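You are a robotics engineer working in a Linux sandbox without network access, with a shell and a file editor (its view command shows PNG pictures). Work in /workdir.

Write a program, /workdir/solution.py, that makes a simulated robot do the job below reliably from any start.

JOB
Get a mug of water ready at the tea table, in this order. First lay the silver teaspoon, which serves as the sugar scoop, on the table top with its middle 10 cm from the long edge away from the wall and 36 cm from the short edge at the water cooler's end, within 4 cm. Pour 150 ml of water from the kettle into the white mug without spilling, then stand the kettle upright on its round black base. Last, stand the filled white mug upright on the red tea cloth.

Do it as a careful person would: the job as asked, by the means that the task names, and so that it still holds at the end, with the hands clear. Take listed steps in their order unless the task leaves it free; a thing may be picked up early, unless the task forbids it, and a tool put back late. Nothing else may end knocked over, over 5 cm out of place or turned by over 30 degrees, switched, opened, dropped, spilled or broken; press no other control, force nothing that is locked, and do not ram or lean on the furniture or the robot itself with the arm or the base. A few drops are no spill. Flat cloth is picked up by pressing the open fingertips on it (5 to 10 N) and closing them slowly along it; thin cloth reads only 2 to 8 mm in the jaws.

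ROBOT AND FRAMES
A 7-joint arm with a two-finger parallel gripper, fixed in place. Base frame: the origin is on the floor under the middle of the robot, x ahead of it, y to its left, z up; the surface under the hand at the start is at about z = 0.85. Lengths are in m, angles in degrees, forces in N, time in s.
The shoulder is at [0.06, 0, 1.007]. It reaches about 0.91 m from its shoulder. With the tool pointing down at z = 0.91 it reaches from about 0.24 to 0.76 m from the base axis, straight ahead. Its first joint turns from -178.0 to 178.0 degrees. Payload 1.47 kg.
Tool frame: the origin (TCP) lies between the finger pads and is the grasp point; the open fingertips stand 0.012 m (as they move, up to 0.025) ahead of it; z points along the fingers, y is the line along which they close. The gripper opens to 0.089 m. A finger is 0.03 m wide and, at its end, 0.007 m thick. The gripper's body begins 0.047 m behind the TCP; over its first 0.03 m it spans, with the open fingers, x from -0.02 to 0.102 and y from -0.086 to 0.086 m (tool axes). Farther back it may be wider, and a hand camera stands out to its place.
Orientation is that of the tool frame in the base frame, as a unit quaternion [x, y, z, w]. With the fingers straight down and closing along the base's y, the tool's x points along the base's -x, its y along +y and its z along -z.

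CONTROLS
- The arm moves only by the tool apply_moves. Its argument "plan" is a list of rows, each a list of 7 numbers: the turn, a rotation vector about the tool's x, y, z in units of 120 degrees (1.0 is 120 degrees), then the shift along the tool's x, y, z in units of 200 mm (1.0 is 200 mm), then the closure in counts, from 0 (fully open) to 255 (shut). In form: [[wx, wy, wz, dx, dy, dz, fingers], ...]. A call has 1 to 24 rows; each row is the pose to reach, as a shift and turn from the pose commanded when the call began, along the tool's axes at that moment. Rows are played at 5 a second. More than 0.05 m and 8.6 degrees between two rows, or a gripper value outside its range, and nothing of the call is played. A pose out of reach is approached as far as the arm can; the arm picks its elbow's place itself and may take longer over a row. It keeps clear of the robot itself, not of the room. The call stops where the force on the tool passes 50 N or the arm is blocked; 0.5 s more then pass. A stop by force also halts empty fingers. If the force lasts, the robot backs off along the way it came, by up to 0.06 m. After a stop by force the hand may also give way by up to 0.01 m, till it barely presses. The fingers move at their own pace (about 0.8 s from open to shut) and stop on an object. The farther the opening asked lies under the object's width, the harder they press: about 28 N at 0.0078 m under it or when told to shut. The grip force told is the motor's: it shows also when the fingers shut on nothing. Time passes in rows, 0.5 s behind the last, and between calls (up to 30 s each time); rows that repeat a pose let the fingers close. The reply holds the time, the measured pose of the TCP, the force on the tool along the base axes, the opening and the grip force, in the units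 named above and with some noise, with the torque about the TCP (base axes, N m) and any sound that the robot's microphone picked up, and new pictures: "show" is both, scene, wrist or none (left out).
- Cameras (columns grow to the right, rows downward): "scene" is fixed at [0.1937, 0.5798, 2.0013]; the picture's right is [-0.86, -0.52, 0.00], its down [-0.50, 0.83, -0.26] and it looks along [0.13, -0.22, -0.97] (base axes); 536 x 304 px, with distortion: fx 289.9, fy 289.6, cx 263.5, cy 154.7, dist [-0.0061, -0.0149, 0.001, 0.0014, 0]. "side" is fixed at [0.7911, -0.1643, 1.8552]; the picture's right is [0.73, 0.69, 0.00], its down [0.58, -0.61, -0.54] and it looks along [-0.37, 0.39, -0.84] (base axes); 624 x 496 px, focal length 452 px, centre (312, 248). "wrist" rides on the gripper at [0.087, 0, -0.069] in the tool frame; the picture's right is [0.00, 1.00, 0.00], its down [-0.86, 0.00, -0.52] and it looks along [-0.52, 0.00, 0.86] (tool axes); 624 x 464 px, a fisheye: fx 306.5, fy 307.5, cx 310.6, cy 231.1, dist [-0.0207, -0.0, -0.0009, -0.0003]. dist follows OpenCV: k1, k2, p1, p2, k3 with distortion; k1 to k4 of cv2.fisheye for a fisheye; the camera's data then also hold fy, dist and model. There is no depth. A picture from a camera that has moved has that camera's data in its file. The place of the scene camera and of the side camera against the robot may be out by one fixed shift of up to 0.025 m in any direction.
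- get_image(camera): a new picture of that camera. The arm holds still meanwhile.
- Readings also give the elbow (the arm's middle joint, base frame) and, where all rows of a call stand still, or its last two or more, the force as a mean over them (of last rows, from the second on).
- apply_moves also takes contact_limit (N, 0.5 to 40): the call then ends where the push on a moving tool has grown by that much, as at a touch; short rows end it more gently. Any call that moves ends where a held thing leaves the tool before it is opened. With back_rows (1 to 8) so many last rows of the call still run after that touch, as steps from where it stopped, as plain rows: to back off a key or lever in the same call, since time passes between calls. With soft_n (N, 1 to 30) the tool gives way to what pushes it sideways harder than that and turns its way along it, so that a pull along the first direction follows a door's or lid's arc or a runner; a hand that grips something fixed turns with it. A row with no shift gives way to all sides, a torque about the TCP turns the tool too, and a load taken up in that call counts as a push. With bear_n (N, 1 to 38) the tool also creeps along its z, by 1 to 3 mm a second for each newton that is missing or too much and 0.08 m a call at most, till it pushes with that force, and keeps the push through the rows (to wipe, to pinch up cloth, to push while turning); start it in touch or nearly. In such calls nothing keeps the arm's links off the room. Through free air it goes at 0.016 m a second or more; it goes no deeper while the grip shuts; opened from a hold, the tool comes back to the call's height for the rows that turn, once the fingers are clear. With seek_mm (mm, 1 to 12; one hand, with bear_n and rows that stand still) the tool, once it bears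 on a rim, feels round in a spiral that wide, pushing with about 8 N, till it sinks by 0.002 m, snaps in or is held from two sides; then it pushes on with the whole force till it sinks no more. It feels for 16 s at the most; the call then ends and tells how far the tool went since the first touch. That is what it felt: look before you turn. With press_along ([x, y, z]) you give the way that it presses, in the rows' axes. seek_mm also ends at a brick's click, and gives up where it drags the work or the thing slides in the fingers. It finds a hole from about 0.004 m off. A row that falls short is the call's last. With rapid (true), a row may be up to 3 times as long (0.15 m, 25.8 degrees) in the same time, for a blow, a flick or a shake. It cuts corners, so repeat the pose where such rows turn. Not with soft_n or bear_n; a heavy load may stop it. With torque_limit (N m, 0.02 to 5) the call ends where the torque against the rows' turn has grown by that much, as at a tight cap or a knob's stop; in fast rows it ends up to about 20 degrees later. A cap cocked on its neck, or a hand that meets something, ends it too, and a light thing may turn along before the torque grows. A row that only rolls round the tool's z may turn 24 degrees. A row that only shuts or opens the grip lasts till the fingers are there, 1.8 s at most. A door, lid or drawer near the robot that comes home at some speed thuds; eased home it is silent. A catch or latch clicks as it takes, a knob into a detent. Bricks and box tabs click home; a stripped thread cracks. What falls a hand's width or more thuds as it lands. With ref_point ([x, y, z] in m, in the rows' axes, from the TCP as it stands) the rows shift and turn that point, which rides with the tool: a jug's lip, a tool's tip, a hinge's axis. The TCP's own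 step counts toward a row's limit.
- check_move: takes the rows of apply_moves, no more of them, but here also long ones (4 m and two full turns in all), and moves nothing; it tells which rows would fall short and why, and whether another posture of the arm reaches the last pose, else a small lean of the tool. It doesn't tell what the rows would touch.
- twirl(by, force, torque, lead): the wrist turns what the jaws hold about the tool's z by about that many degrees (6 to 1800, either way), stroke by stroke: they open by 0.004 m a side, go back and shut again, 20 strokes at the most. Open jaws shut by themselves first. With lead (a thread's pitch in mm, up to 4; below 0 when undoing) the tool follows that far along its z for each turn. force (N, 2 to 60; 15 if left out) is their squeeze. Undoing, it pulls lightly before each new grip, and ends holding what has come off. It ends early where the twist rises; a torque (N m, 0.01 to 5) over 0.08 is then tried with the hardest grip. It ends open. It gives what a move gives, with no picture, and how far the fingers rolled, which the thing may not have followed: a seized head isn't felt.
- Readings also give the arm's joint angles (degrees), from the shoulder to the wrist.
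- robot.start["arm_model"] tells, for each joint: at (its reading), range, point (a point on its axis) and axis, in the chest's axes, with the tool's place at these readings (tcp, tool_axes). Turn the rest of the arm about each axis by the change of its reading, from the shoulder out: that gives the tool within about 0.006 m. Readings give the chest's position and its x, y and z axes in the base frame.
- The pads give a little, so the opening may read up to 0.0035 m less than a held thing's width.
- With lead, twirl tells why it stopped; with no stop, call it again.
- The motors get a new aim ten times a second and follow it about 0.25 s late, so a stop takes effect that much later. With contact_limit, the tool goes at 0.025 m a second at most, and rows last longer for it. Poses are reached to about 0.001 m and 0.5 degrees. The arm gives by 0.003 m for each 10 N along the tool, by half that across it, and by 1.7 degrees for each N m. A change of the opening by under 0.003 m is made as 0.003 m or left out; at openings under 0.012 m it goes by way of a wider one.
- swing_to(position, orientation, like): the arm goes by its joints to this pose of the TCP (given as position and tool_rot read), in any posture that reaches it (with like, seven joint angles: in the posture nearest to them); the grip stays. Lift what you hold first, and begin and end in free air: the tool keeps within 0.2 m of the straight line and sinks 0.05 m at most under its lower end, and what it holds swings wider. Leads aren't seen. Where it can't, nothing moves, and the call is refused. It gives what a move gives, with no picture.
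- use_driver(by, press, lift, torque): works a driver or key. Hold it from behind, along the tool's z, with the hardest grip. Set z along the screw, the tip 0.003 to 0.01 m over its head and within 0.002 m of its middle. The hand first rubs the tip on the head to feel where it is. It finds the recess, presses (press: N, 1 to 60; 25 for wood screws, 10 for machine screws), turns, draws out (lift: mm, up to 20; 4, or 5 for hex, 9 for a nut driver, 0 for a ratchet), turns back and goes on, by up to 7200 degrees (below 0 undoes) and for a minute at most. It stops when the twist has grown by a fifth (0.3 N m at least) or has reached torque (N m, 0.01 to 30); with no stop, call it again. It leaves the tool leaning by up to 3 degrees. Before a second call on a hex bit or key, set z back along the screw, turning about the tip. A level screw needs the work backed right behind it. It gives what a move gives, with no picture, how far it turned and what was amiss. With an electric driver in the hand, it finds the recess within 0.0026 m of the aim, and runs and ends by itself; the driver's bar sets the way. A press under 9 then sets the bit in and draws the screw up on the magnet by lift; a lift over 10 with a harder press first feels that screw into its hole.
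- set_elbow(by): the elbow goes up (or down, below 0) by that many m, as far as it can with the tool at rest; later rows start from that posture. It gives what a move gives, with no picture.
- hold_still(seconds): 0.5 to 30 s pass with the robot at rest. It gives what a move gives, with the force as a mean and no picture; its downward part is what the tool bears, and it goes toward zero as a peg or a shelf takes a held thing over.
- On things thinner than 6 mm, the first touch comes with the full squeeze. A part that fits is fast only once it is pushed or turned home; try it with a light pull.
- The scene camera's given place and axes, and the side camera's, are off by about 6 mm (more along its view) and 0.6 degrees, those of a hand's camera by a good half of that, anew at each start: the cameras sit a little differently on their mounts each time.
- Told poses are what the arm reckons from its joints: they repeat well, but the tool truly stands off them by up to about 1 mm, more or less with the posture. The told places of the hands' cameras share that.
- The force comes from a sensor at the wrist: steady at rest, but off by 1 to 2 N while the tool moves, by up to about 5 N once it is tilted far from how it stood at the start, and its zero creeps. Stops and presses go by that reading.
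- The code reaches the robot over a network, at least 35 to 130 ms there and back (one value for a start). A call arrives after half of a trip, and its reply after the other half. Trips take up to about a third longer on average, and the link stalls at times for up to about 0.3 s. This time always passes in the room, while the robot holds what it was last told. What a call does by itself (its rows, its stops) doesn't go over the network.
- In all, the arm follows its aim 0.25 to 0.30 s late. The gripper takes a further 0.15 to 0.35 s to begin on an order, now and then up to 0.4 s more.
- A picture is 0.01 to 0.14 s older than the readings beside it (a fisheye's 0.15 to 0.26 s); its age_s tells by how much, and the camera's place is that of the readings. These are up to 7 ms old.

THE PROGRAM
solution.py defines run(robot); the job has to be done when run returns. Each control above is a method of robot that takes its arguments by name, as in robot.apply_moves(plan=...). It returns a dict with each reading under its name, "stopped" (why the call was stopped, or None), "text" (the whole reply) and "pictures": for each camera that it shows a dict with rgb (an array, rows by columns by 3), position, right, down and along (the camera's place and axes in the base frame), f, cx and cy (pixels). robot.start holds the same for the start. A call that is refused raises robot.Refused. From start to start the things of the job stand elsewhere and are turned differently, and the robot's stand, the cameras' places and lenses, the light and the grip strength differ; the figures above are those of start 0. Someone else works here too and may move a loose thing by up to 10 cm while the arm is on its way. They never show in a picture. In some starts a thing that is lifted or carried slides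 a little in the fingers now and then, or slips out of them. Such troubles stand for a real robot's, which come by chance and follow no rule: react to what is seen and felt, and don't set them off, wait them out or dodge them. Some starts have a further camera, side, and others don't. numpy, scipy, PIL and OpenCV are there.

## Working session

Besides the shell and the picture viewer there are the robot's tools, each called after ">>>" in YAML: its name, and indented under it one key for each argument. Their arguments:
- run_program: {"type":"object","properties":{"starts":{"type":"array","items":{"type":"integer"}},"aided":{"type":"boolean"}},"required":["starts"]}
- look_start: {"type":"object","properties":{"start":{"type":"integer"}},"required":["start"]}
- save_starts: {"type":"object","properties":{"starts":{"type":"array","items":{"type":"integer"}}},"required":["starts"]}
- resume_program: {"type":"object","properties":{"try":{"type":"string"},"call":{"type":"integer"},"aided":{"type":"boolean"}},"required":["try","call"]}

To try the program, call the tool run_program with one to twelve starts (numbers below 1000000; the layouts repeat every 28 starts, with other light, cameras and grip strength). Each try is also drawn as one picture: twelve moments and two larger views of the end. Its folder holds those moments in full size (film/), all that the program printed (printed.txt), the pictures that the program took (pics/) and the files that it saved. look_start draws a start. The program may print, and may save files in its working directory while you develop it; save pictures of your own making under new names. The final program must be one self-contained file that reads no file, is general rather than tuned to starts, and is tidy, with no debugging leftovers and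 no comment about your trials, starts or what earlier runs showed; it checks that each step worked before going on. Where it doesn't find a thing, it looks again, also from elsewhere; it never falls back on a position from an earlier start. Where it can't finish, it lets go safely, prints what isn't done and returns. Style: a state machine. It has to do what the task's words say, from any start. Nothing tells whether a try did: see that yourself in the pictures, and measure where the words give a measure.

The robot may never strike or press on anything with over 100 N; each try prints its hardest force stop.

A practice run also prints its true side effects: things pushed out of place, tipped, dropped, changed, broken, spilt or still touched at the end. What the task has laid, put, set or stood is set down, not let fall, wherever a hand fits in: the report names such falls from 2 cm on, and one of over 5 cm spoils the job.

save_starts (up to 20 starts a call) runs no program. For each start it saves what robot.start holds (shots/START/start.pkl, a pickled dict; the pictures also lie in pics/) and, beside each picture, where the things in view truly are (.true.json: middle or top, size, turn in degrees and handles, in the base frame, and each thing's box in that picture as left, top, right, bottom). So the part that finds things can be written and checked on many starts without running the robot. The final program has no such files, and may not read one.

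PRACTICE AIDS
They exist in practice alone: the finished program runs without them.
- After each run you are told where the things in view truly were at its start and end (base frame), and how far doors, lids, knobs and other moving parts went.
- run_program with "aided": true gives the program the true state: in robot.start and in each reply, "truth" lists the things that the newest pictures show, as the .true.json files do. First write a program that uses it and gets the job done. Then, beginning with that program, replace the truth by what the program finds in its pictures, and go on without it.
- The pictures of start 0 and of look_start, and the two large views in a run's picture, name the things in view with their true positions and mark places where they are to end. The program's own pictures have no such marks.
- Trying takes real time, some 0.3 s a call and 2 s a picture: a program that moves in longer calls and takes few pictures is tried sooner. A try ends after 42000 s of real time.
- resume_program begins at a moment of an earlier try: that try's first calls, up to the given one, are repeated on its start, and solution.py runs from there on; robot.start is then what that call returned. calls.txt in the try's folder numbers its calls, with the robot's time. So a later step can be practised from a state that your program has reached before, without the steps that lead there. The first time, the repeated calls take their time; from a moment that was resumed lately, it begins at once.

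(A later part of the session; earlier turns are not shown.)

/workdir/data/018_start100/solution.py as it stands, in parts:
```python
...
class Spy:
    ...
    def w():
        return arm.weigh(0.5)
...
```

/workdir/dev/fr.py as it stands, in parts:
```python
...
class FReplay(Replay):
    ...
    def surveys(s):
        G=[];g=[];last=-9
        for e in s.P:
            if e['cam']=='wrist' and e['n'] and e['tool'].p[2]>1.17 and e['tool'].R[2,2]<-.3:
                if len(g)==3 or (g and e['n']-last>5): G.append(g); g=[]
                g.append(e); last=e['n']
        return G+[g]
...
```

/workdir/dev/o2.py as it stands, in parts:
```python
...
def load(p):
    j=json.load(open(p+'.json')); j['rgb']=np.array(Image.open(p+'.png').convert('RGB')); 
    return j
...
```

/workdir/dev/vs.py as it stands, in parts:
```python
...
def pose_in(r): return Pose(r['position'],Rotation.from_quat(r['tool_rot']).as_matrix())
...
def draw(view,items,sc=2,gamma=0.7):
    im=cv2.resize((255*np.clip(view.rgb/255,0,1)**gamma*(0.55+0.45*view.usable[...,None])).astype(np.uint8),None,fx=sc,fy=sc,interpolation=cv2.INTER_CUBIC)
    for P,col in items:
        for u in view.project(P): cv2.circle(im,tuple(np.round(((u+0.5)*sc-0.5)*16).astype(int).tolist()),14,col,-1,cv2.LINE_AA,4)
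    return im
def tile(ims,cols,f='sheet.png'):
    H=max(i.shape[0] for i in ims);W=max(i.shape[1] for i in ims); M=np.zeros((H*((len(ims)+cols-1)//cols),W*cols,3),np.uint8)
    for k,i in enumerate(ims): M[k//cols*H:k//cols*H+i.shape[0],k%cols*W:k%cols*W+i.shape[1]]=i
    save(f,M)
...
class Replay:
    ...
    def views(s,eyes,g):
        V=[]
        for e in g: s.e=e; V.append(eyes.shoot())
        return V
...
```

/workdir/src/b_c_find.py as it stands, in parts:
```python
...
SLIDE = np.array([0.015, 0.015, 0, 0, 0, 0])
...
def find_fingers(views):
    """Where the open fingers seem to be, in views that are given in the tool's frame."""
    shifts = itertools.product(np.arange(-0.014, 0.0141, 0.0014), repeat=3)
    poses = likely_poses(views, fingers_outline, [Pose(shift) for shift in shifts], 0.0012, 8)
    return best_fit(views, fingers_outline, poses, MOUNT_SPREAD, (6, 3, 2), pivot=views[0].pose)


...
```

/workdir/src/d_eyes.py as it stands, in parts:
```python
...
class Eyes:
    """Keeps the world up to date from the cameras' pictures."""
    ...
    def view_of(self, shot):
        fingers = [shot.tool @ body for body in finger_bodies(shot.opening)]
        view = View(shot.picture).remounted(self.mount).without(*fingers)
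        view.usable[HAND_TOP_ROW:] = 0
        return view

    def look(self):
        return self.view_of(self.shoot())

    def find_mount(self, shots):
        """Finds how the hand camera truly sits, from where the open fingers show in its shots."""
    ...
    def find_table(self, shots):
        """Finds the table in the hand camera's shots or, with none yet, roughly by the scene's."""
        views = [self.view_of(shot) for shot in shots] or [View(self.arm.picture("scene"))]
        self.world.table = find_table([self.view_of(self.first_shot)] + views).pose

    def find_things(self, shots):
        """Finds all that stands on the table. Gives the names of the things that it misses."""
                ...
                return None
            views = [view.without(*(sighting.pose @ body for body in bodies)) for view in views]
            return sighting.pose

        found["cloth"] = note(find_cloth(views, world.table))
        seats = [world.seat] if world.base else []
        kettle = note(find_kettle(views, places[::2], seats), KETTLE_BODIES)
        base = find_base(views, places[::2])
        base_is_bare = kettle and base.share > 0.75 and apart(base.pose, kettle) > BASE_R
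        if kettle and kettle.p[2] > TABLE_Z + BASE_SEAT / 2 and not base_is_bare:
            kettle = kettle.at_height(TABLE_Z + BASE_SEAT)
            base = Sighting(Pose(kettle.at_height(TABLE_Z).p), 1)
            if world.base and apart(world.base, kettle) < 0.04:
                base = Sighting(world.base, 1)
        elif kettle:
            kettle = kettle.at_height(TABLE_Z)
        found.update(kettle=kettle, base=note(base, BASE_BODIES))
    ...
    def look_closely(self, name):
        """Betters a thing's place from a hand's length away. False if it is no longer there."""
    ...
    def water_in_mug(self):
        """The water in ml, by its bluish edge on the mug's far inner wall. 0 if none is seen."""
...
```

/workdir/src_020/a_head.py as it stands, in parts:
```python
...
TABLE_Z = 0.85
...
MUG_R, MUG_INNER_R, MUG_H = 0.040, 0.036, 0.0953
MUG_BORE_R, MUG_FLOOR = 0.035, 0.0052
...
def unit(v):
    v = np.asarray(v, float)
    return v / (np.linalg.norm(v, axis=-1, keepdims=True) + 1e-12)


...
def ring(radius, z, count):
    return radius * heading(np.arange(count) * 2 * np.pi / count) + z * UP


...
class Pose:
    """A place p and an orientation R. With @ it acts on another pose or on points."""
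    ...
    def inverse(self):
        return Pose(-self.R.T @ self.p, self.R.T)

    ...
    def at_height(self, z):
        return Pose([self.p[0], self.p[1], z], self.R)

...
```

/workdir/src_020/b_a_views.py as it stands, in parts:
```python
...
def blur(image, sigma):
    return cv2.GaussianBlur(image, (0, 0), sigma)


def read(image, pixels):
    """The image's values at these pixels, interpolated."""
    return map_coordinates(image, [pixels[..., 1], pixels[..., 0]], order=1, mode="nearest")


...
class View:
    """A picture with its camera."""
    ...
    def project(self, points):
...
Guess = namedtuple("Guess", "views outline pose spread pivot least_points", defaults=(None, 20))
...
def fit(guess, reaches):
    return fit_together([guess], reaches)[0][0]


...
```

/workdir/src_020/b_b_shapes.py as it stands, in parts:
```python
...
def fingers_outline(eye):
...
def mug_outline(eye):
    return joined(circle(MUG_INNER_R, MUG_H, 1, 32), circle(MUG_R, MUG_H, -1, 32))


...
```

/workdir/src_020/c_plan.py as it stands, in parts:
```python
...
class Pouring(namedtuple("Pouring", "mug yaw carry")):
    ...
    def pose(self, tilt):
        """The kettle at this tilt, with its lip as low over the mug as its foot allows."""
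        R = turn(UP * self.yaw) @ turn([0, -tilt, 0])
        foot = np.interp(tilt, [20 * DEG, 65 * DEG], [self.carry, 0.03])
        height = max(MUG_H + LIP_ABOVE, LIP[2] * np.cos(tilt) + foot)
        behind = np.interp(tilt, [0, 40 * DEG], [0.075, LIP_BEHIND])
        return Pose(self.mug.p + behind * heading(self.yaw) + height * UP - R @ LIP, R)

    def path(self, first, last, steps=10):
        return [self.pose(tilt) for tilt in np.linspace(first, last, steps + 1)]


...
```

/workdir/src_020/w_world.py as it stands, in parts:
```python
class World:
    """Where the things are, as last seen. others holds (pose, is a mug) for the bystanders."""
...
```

```bash
cd /workdir; sed -i 's/base.share > 0.75 and apart(base.pose, kettle) > BASE_R$/base.share > 0.7 and apart(base.pose, kettle) > BASE_R + LID_R/' src/d_eyes.py; grep -n base_is_bare src/d_eyes.py; cd dev; export OMP_NUM_THREADS=1 OPENBLAS_NUM_THREADS=1; cat > o21.py <<'EOF'
from fr import *
ims=[]
for a in sys.argv[1:]:
    s,gi=map(int,a.split(':')); R=FReplay('/workdir/data/020_start%d'%s); w=World(); eyes=Eyes(R,None,w); G=R.surveys(); V=R.views(eyes,G[0]); eyes.find_mount(V); eyes.find_table(V)
    R.scene=[e for e in R.P if e['cam']=='scene'][2]; eyes.find_things(V); V=R.views(eyes,G[gi]); print(eyes.find_things(V))
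    for sh in V:
        v=eyes.view_of(sh); c=v.project(w.mug@[0,0,.07]).astype(int); im=draw(v,[(w.mug@mug_outline(None)[0],(255,0,255))],5,.7)
        im=cv2.copyMakeBorder(im,300,300,300,300,0); ims.append(im[c[1]*5+100:c[1]*5+500,c[0]*5+100:c[0]*5+500]); print(fit(Guess([v],mug_outline,w.mug,SLIDE/10),(3,2)).share)
tile(ims,3)
EOF
python3 o21.py 165:0 165:3 143:3
```

```text
88:        base_is_bare = kettle and base.share > 0.7 and apart(base.pose, kettle) > BASE_R + LID_R
89:        if kettle and kettle.p[2] > TABLE_Z + BASE_SEAT / 2 and not base_is_bare:
set()
0.71875
0.734375
0.6875
set()
0.65625
0.578125
0.515625
set()
0.984375
0.96875
0.875
```

View /workdir/dev/sheet.png

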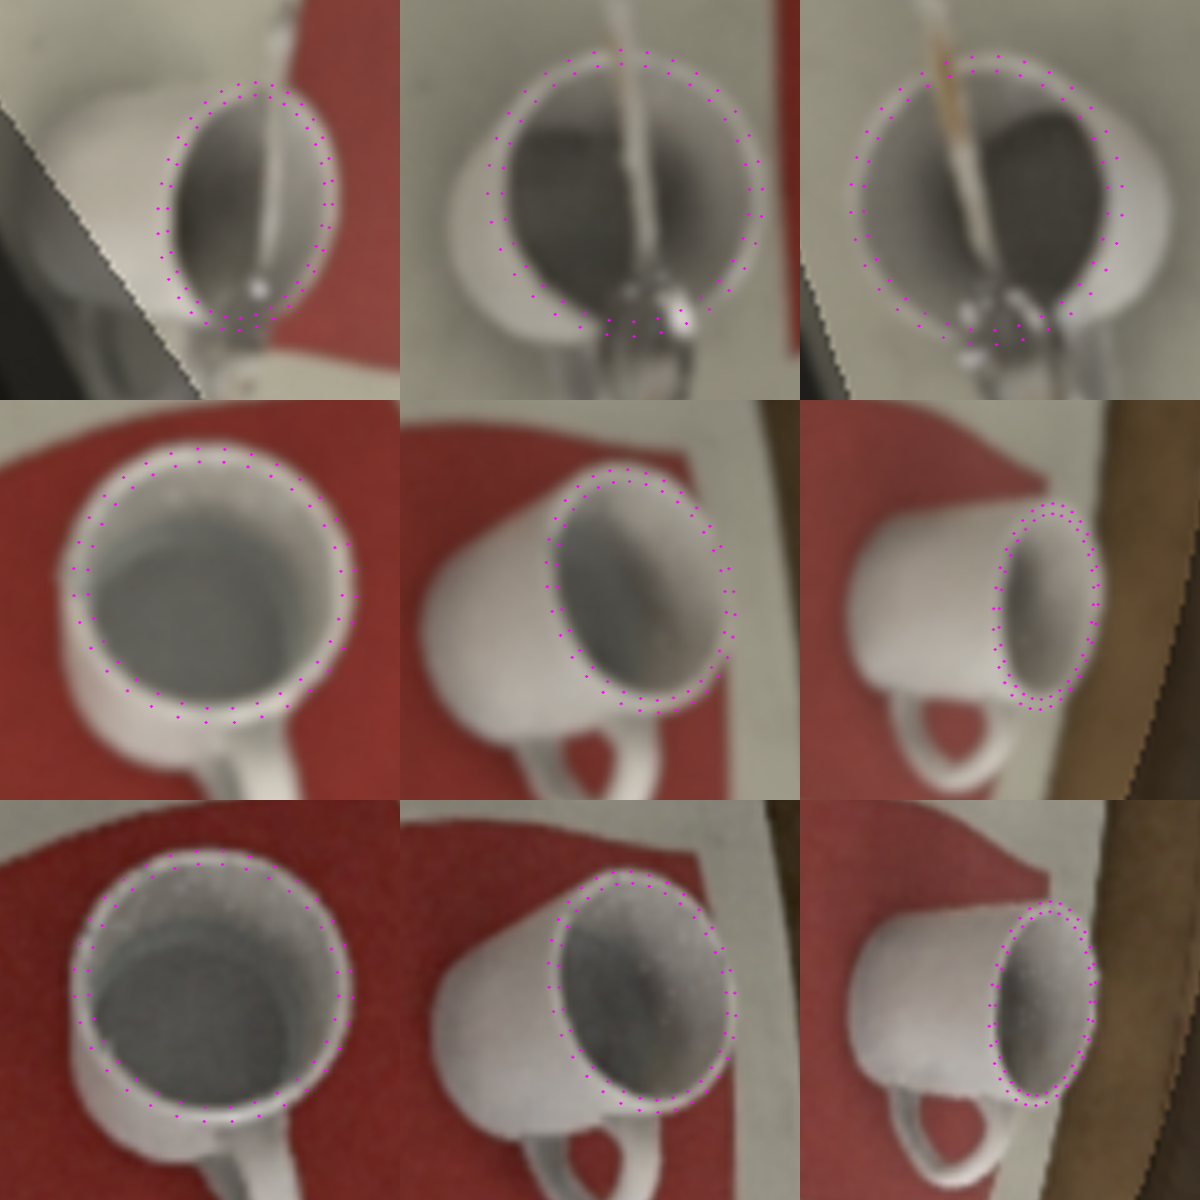

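```bash
cd /workdir/dev; export OMP_NUM_THREADS=1 OPENBLAS_NUM_THREADS=1; cat > o22.py <<'EOF'
from fr import *
from scipy.special import erf
def measure(p,tool):
    v=View(p); v.pose=tool.inverse()@v.pose; s=find_fingers([v]); g=np.asarray(p['rgb'],np.float32).mean(2)
    pts,tan,out,sg=fingers_outline(None); a,b=v.project(s.pose@pts),v.project(s.pose@(pts+1e-4*tan)); n=unit((b-a)@[[0,1],[-1,0]]); off=np.arange(-5,5.1,.5); W=[]
    for i in range(len(a)):
        pr=read(g,a[i]+off[:,None]*n[i]); c=pr[-3:].mean()-pr[:3].mean()
        if abs(c)>35:
            r=least_squares(lambda x:x[0]+x[1]*erf((off-x[2])/x[3]/2**.5)-pr,[pr.mean(),c/2,0,1]); W.append(abs(r.x[3]))
    flat=g-blur(g,1.5); return s.share,np.median(W),np.percentile(g,80),1.48*np.median(np.abs(flat[100:300,200:400])),(s.pose.p*1000).round(1)
L=[]
for f in sorted(glob.glob('/workdir/shots/*/start.pkl')):
    d=pickle.load(open(f,'rb')); L.append((f.split('/')[-2],*measure(d['pictures']['wrist'],pose_in(d))))
for d in sorted(glob.glob('/workdir/data/0*')):
    if int(d.split('start')[1])>40 and os.path.exists(d+'/calls.txt') and os.path.exists(d+'/pics/000_wrist.png'):
        f=d+'/pics/000_wrist.png'; j=json.load(open(f[:-4]+'.json')); j['rgb']=cv2.imread(f)[...,::-1]; j={a:(np.array(b) if isinstance(b,list) else b) for a,b in j.items()}
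        L.append((d[-12:],*measure(j,View(j).pose@TOOL_CAM.inverse())))
for r in sorted(L,key=lambda r:r[2]): print(r[0],'share %.2f blur %.2f bright %.0f noise %.1f'%r[1:5],r[5])
EOF
python3 o22.py
```

```text
020_start145 share 0.98 blur 0.51 bright 121 noise 1.0 [-0.2 -1.5  1.2]
020_start146 share 0.97 blur 0.53 bright 143 noise 1.0 [2.7 0.8 0.6]
9 share 0.99 blur 0.53 bright 115 noise 1.8 [-1.4 -0.7 -1.4]
31 share 0.88 blur 0.53 bright 130 noise 1.9 [ 1.6 -0.6 -4. ]
37 share 0.95 blur 0.55 bright 118 noise 1.7 [ 1.7 -4.3  1.9]
019_start114 share 0.97 blur 0.55 bright 129 noise 1.0 [-0.5 -1.3 -4.9]
/018_start84 share 0.98 blur 0.55 bright 143 noise 1.6 [ 0.6 -6.  -3.8]
/018_start97 share 1.00 blur 0.55 bright 127 noise 1.1 [-0.5  0.4  1.4]
/013_start69 share 1.00 blur 0.56 bright 123 noise 0.9 [-6.1  1.9  6.7]
/018_start85 share 0.99 blur 0.57 bright 100 noise 1.1 [-5.  -4.8 -6.3]
020_start143 share 0.99 blur 0.58 bright 105 noise 1.5 [-2.6 -2.2 -1.2]
22 share 1.00 blur 0.58 bright 116 noise 0.8 [0.1 2.6 1.2]
/018_start93 share 0.97 blur 0.59 bright 122 noise 1.1 [0.2 0.7 5.4]
5 share 0.99 blur 0.60 bright 126 noise 1.5 [ 2.9 -0.4  1.1]
29 share 0.98 blur 0.60 bright 119 noise 1.1 [ 0.1 -1.1  3.7]
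/013_start74 share 0.97 blur 0.61 bright 131 noise 1.3 [-0.1  1.2 -2.5]
/014_start74 share 0.97 blur 0.61 bright 131 noise 1.3 [-0.1  1.2 -2.5]
7 share 0.99 blur 0.61 bright 128 noise 1.0 [-2.5  0.1  1.6]
019_start133 share 0.98 blur 0.61 bright 106 noise 1.0 [ 1.4  2.4 -7.2]
12 share 0.99 blur 0.61 bright 123 noise 2.1 [0.8 0.2 6.4]
8 share 0.98 blur 0.62 bright 121 noise 1.0 [ 2.6 -2.5 -0. ]
20 share 0.97 blur 0.63 bright 112 noise 2.6 [ 0.3 -2.3 -2.6]
28 share 1.00 blur 0.63 bright 109 noise 1.6 [ 4.2 -4.7 -3.6]
4 share 0.99 blur 0.64 bright 111 noise 1.1 [ 0.6  0.2 -2.2]
16 share 0.88 blur 0.65 bright 129 noise 0.8 [ 2.3  2.6 -1.1]
/013_start57 share 0.98 blur 0.65 bright 140 noise 1.2 [ 2.9  0.7 -1.6]
/014_start57 share 0.98 blur 0.65 bright 140 noise 1.2 [ 2.9  0.7 -1.6]
/018_start96 share 0.99 blur 0.66 bright 120 noise 0.9 [-1.4 -5.1 -1.9]
26 share 0.99 blur 0.66 bright 101 noise 1.7 [ 6.2  2.2 -6.6]
019_start124 share 0.97 blur 0.66 bright 111 noise 1.7 [-3.6 -0.5 -0. ]
13 share 0.98 blur 0.66 bright 129 noise 1.0 [ 0.5 -0.6 -6.2]
020_start150 share 0.90 blur 0.67 bright 122 noise 1.3 [0.3 0.9 4.9]
019_start132 share 0.95 blur 0.67 bright 133 noise 1.7 [ 4.7 -2.5 -3. ]
019_start128 share 1.00 blur 0.68 bright 101 noise 1.2 [-1.3 -2.9 -3.9]
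018_start108 share 0.97 blur 0.70 bright 116 noise 2.6 [-0.  -4.1  0.4]
/013_start63 share 0.99 blur 0.70 bright 112 noise 1.1 [ 2.8 -3.1  0.2]
/014_start63 share 0.99 blur 0.70 bright 112 noise 1.1 [ 2.8 -3.1  0.2]
23 share 0.98 blur 0.71 bright 122 noise 1.1 [ 0.2 -0.9  2. ]
019_start138 share 0.96 blur 0.73 bright 133 noise 1.4 [ 0.4 -5.6  3.2]
21 share 0.99 blur 0.73 bright 111 noise 1.3 [ 5.   2.8 -3. ]
0 share 0.95 blur 0.73 bright 109 noise 0.8 [ 0.3 -3.1  4.2]
11 share 0.97 blur 0.75 bright 124 noise 2.0 [ 0.2 -0.   0.3]
15 share 0.97 blur 0.75 bright 130 noise 2.4 [-4.8 -1.1  1.4]
/018_start86 share 0.99 blur 0.75 bright 104 noise 1.3 [-2.   1.  -1.6]
25 share 0.96 blur 0.75 bright 143 noise 2.4 [ 0.1  2.  -1.3]
163 share 0.93 blur 0.76 bright 103 noise 1.2 [-4.9 -3.3 -4.7]
27 share 0.99 blur 0.76 bright 136 noise 1.1 [-2.9  0.6  4.3]
020_start163 share 0.92 blur 0.76 bright 103 noise 1.2 [-4.9 -3.3 -4.6]
/013_start68 share 0.92 blur 0.76 bright 108 noise 0.8 [-0.5 -2.9 -5.1]
/014_start68 share 0.92 blur 0.76 bright 108 noise 0.8 [-0.5 -2.9 -5.1]
/018_start91 share 0.88 blur 0.77 bright 105 noise 0.9 [ 2.4 -0.1 -0.9]
/014_start58 share 0.98 blur 0.77 bright 116 noise 1.0 [ 0.1 -2.9  0.3]
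/013_start58 share 0.98 blur 0.77 bright 116 noise 1.0 [ 0.1 -2.9  0.4]
019_start119 share 0.97 blur 0.77 bright 119 noise 1.1 [ 3.3 -4.7  1.4]
39 share 0.99 blur 0.77 bright 120 noise 1.5 [ 2.9  2.  -5.8]
38 share 0.96 blur 0.78 bright 131 noise 0.9 [-0.4  0.8  2.2]
020_start157 share 1.00 blur 0.78 bright 117 noise 1.1 [ 0.3 -3.6 -2. ]
18 share 0.97 blur 0.78 bright 113 noise 2.0 [-2.1  0.   4.5]
018_start110 share 0.97 blur 0.79 bright 127 noise 1.4 [-3.5 -2.8  1. ]
24 share 0.98 blur 0.79 bright 118 noise 1.9 [ 5. -1. -1.]
020_start144 share 0.85 blur 0.79 bright 117 noise 1.1 [-1.7 -0.8  3.6]
3 share 0.97 blur 0.79 bright 142 noise 2.1 [ 3.1  2.6 -0.2]
/013_start76 share 0.98 blur 0.80 bright 121 noise 1.6 [-4.7  0.7  5.3]
/014_start76 share 0.98 blur 0.80 bright 121 noise 1.6 [-4.7  0.7  5.3]
32 share 1.00 blur 0.80 bright 113 noise 2.2 [1.4 5.7 4.6]
020_start151 share 0.99 blur 0.80 bright 109 noise 1.2 [ 3.   2.2 -5.3]
019_start127 share 0.96 blur 0.80 bright 105 noise 1.0 [ 0.4  3.7 -1.2]
018_start100 share 1.00 blur 0.80 bright 103 noise 1.1 [ 0.3 -0.4  1.2]
/013_start82 share 0.88 blur 0.81 bright 142 noise 1.9 [-1.6 -4.3  0.3]
019_start125 share 0.87 blur 0.81 bright 118 noise 0.9 [1.6 0.3 2.3]
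2 share 0.98 blur 0.82 bright 115 noise 1.1 [1.  2.9 3.2]
1 share 0.86 blur 0.82 bright 141 noise 1.1 [ 1.8 -0.6 -1.2]
30 share 0.95 blur 0.83 bright 108 noise 0.9 [-0.5  1.4  1.1]
019_start121 share 0.95 blur 0.83 bright 122 noise 1.1 [ 0.1 -0.9 -4.3]
020_start159 share 0.96 blur 0.83 bright 128 noise 2.6 [ 0.5 -2.3 -0.9]
17 share 0.92 blur 0.84 bright 125 noise 1.7 [ 0.6  1.4 -7.4]
/013_start66 share 0.93 blur 0.85 bright 143 noise 1.9 [-1.7 -0.1  1. ]
/014_start66 share 0.93 blur 0.85 bright 143 noise 1.9 [-1.7 -0.1  1. ]
19 share 0.99 blur 0.88 bright 126 noise 1.7 [-1.   1.  -2.1]
019_start136 share 0.99 blur 0.88 bright 113 noise 1.2 [-3.3 -0.9 -0.5]
020_start154 share 0.95 blur 0.92 bright 117 noise 0.8 [ 1.7 -3.5 -7.8]
/013_start71 share 0.99 blur 0.92 bright 104 noise 1.0 [ 0.7 -3.2 -5.2]
/014_start71 share 0.99 blur 0.92 bright 104 noise 1.0 [ 0.7 -3.2 -5.2]
018_start106 share 1.00 blur 0.94 bright 103 noise 1.1 [-1.  -1.9  1.9]
35 share 0.87 blur 0.95 bright 110 noise 1.5 [ 5.9  2.5 -4.6]
33 share 0.97 blur 0.95 bright 135 noise 1.0 [-5.5  0.6  4.5]
020_start148 share 1.00 blur 0.99 bright 120 noise 0.9 [ 0.3 -6.1  1.8]
6 share 0.87 blur 0.99 bright 132 noise 1.3 [ 2.5 -1.1 -1.6]
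/013_start65 share 0.99 blur 1.02 bright 102 noise 1.5 [-1.3 -3.  -1.6]
/014_start65 share 0.99 blur 1.02 bright 102 noise 1.5 [-1.3 -3.  -1.6]
019_start130 share 0.93 blur 1.03 bright 118 noise 1.3 [-4.8 -2.4  5.3]
34 share 0.99 blur 1.03 bright 111 noise 1.0 [-3.  -1.5  1.9]
10 share 0.82 blur 1.05 bright 119 noise 1.1 [ 1.  -2.1  1.3]
/013_start72 share 0.92 blur 1.08 bright 104 noise 1.3 [ 2.3 -6.5  0.5]
/014_start72 share 0.92 blur 1.08 bright 104 noise 1.3 [ 2.3 -6.5  0.5]
14 share 0.95 blur 1.09 bright 129 noise 2.1 [-2.  -1.4  5.3]
36 share 0.95 blur 1.10 bright 136 noise 0.8 [-2.2  2.3  1.8]
020_start165 share 0.98 blur 1.16 bright 117 noise 0.7 [ 3.3 -0.2 -7.1]
```

```bash
cd /workdir/dev; export OMP_NUM_THREADS=1 OPENBLAS_NUM_THREADS=1; sed -e "s/^LOG={}/LOG={}; import os,fr; _pic=vs.pic; B=float(os.environ['B'])\ndef bp(e):\n    p=_pic(e); p['rgb']=blur(p['rgb'].astype(np.float32),B)+np.random.normal(size=p['rgb'].shape)*1.5 if e['cam']=='wrist' else p['rgb']; return p\nvs.pic=fr.pic=bp/" -e "s/'mug %.2f'%max(.*+\[0\])/'mugs',*['%.2f%s'%(m.share,'W'*int(wh)) for m,wh in LOG['find_mugs']]/" o20.py > o23.py; B=0.6 python3 o23.py 020_start165 020_start148 > /tmp/a.txt 2>&1 & B=0.9 python3 o23.py 020_start165 020_start154 > /tmp/b.txt 2>&1; wait; cat /tmp/a.txt /tmp/b.txt | cut -c1-170
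```

```text
020_start165 fingers 0.99 2.4s p [ 0.2 -0.7  7.6] r [0.1  0.07 0.12] -> p [ 0.6 -0.8  7.7] r [ 0.03 -0.11  0.2 ] 
       table [ 0 -2  0] -0.1 kettle [3 1 0] -0.2 base [ 3 -1  0] -46.0 mug [-1 -2  0] 0.0
    [4, 6, 8]  kettle 0.75 z0 base 0.91 @260 spoon 0.73 mugs 0.74 0.65W 0.70 0.20W 0.22W 0.15W
    [24, 26, 28]  kettle 0.75 z-0 base 0.98 @260 spoon 0.85 mugs 0.72W 0.81 0.76 0.08W 0.14W 0.26W
    [82, 84, 86]  kettle 0.68 z15 base 0.15 @40 spoon 0.86 mugs 0.70W 0.68 0.74 0.26W 0.28W 0.10W
    [100, 104, 106] {'spoon', 'mug'} kettle 0.67 z16 base 0.27 @68 spoon 0.86 mugs 0.52W 0.64 0.79 0.19W 0.15W 0.15W
020_start148 fingers 0.99 1.6s p [ 5.9  1.2 -1.4] r [ 0.05 -0.03 -0.31] -> p [ 5.9  1.3 -1.6] r [ 0.14 -0.01 -0.32] 
       table [2 0 0] -0.0 kettle [3 1 0] -0.1 base [2 1 0] 4.0 mug [1 0 0] 5.0
    [6, 10]  kettle 0.80 z-2 base 0.96 @284 spoon 0.75 mugs 0.71W 0.75 0.72 0.22W 0.22W 0.22W
    [26, 28, 30]  kettle 0.81 z-1 base 0.97 @284 spoon 0.82 mugs 0.85W 0.81 0.82 0.13W 0.22W 0.10W
    [87, 89, 91]  kettle 0.67 z16 base 0.20 @40 spoon 0.81 mugs 0.86W 0.73 0.79 0.30W 0.06W 0.26W
    [105, 107, 109]  kettle 0.67 z16 base 0.19 @46 spoon 0.83 mugs 0.66W 0.71 0.78 0.29W 0.17W 0.18W
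020_start165 fingers 0.99 1.8s p [ 0.2 -0.7  7.6] r [0.11 0.06 0.13] -> p [ 0.6 -0.8  7.7] r [ 0.04 -0.12  0.21] 
       table [ 0 -2  0] -0.1 kettle [3 1 0] -0.4 base [3 0 0] -46.0 mug [-1 -2  0] 0.0
    [4, 6, 8]  kettle 0.73 z0 base 0.89 @260 spoon 0.66 mugs 0.62 0.59W 0.60 0.18W 0.18W 0.19W
    [24, 26, 28]  kettle 0.74 z-0 base 0.97 @260 spoon 0.82 mugs 0.60W 0.57 0.67 0.13W 0.11W 0.16W
    [82, 84, 86]  kettle 0.66 z16 base 0.19 @38 spoon 0.63 mugs 0.58W 0.58 0.65 0.26W 0.26W 0.08W
    [100, 104, 106] {'mug', 'spoon'} kettle 0.65 z16 base 0.20 @69 spoon 0.63 mugs 0.50W 0.57 0.70 0.17W 0.14W 0.12W
020_start154 fingers 0.99 1.6s p [ 3.  -2.7  7.7] r [ 0.02  0.17 -0.17] -> p [ 3.1 -2.6  7.6] r [ 0.09  0.13 -0.16] 
       table [0 0 0] -0.1 kettle [2 1 0] -1.2 base [2 0 0] -41.0 mug [ 0 -1  0] -5.0
    [4, 6, 8]  kettle 0.75 z-3 base 0.92 @219 spoon 0.73 mugs 0.62 0.75W 0.68 0.12W 0.16W 0.21W
    [24, 26, 28]  kettle 0.74 z-2 base 0.93 @220 spoon 0.83 mugs 0.66 0.82W 0.65 0.15W 0.17W 0.26
    [84, 86, 88]  kettle 0.68 z14 base 0.26 @68 spoon 0.82 mugs 0.78W 0.68 0.66 0.21W 0.11W 0.20W
    [93, 95, 97]  kettle 0.66 z15 base 0.23 @48 spoon 0.69 mugs 0.81W 0.66 0.65 0.19W 0.12W 0.14W
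    [154, 156, 158]  kettle 0.68 z14 base 0.24 @72 spoon 0.87 mugs 0.80W 0.66 0.67 0.16W 0.12W 0.11W
    [172, 174, 178]  kettle 0.66 z16 base 0.17 @49 spoon 0.84 mugs 0.59W 0.66 0.64 0.19W 0.16W 0.17W
```

```bash
cd /workdir/dev; export OMP_NUM_THREADS=1 OPENBLAS_NUM_THREADS=1; cat > o24.py <<'EOF'
from fr import *
ims=[]
for d in sys.argv[1:]:
    R=FReplay('/workdir/data/'+d); w=World(); eyes=Eyes(R,None,w); G=R.surveys(); V=R.views(eyes,G[0]); eyes.find_mount(V); eyes.find_table(V)
    R.scene=[e for e in R.P if e['cam']=='scene'][2]; eyes.find_things(V); out=[]
    for e in R.P:
        if e['cam']=='wrist' and e['n']>50 and e['tool'].R[2,2]<-.99 and abs(e['tool'].p[2]-(TABLE_Z+MUG_H-.022+.1))<.004:
            R.e=e; w.mug=Pose(e['tool'].at_height(TABLE_Z).p); ok=eyes.look_closely('mug'); ml=eyes.water_in_mug(); out.append('%d:%.0f%s'%(e['n'],ml,'' if ok else '?'))
            v=eyes.look(); c=v.project(w.mug@[0,0,.07]).astype(int); lev=MUG_FLOOR+ml*1e-6/np.pi/MUG_BORE_R**2
            im=draw(v,[(w.mug@ring(MUG_BORE_R,lev,16),(255,0,255))],2,.6); im=im[c[1]*2-170:c[1]*2+130,c[0]*2-160:c[0]*2+160].copy(); cv2.putText(im,'%s %.0f'%(d[-3:],ml),(5,20),0,.7,(255,255,0),2); ims.append(im)
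    print(d,out,flush=True)
tile(ims,5)
EOF
python3 o24.py $(ls ../data | grep '^020' | grep -v 163)
```

```text
020_start143 ['90:141', '91:147']
020_start144 ['87:153', '88:153']
020_start145 ['90:151', '91:151', '108:151', '109:151']
020_start146 ['91:153', '92:145']
020_start148 ['93:152', '94:151']
020_start150 ['87:146', '88:145']
020_start151 ['92:164', '93:164']
020_start154 ['90:130', '91:137', '160:145', '161:145']
020_start157 ['91:125', '92:126', '163:145', '164:145']
020_start159 ['92:145', '93:144']
020_start165 ['88:148', '89:145']
```

View /workdir/dev/sheet.png

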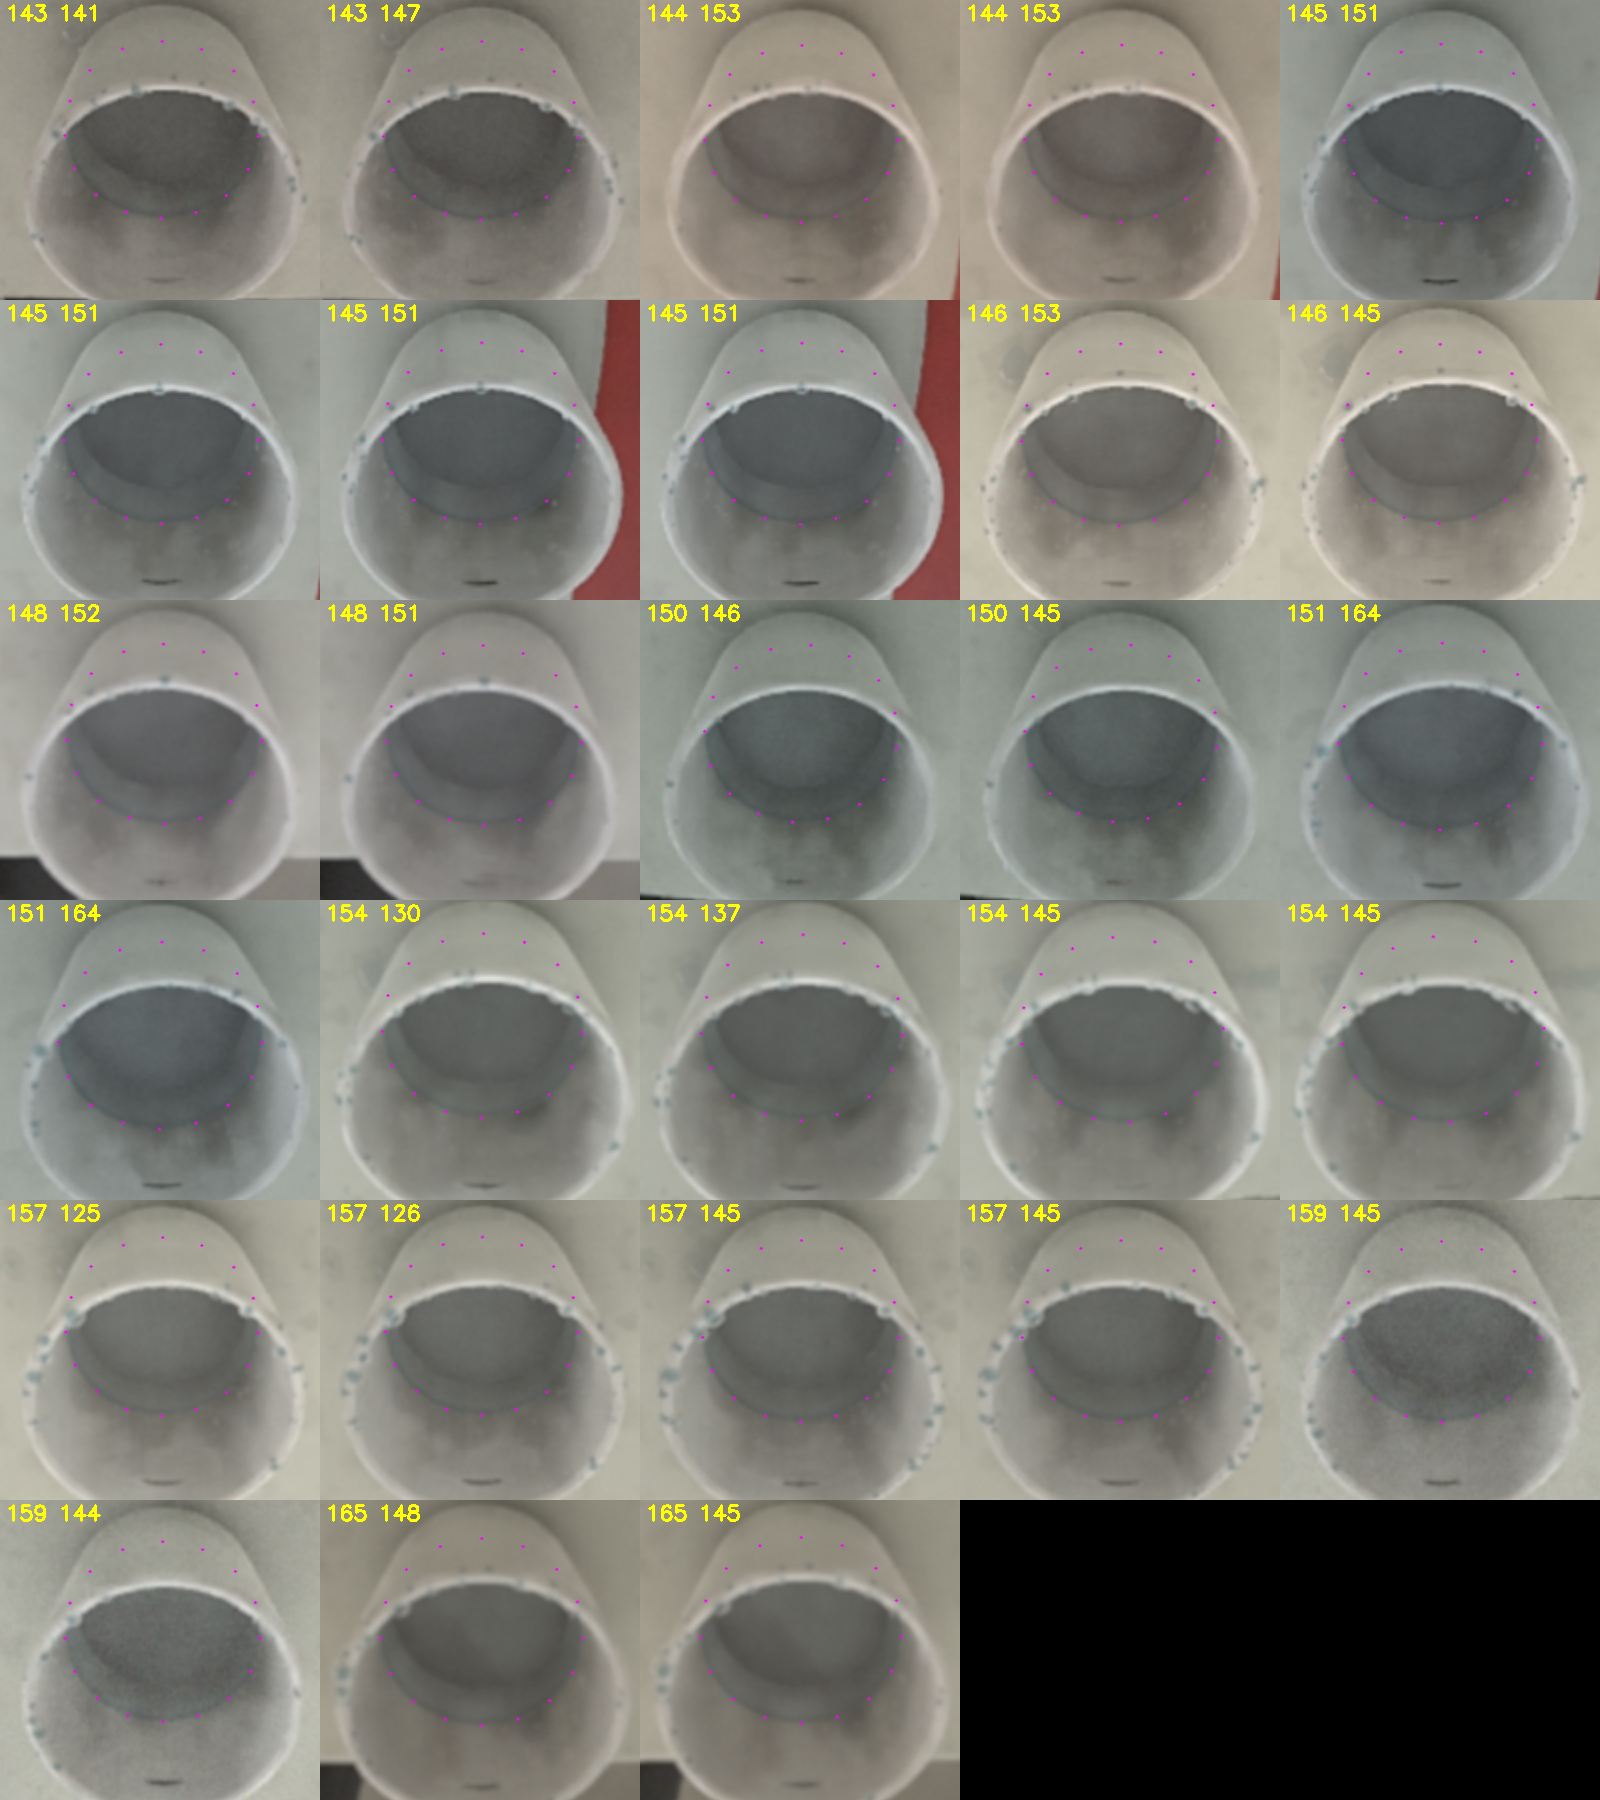

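```bash
cd /workdir; ls; cat build.sh; wc -l src/*.py; awk 'length>100' src/*.py | head; diff -rq src src_020
```

```text
__pycache__
build.sh
data
dev
pics
runs
shots
solution.py
src
src_018
src_019
src_020
src_020pre
src_old
start0
#!/bin/bash
# build.sh final | dev [extra files]
cd /workdir/src
mode=$1; shift
case $mode in
 final) cat a_head.py w_world.py b_*.py c_plan.py d_arm.py d_eyes.py e_job.py > ../solution.py;;
 dev) cat a_head.py w_world.py b_*.py c_plan.py d_arm.py d_eyes.py e_job.py ../dev/spy.py "${@/#/../dev/}" > ../solution.py;;
 truth) cat a_head.py w_world.py c_plan.py d_arm.py e_job.py ../dev/truth_eyes.py ../dev/spy.py "${@/#/../dev/}" > ../solution.py;;
esac
python3 -m py_compile ../solution.py && wc -l ../solution.py
  166 src/a_head.py
  207 src/b_a_views.py
   99 src/b_b_shapes.py
  186 src/b_c_find.py
  508 src/c_plan.py
  184 src/d_arm.py
  193 src/d_eyes.py
  412 src/e_job.py
   39 src/w_world.py
 1994 total
Files src/b_c_find.py and src_020/b_c_find.py differ
Files src/d_eyes.py and src_020/d_eyes.py differ
Files src/e_job.py and src_020/e_job.py differ
```

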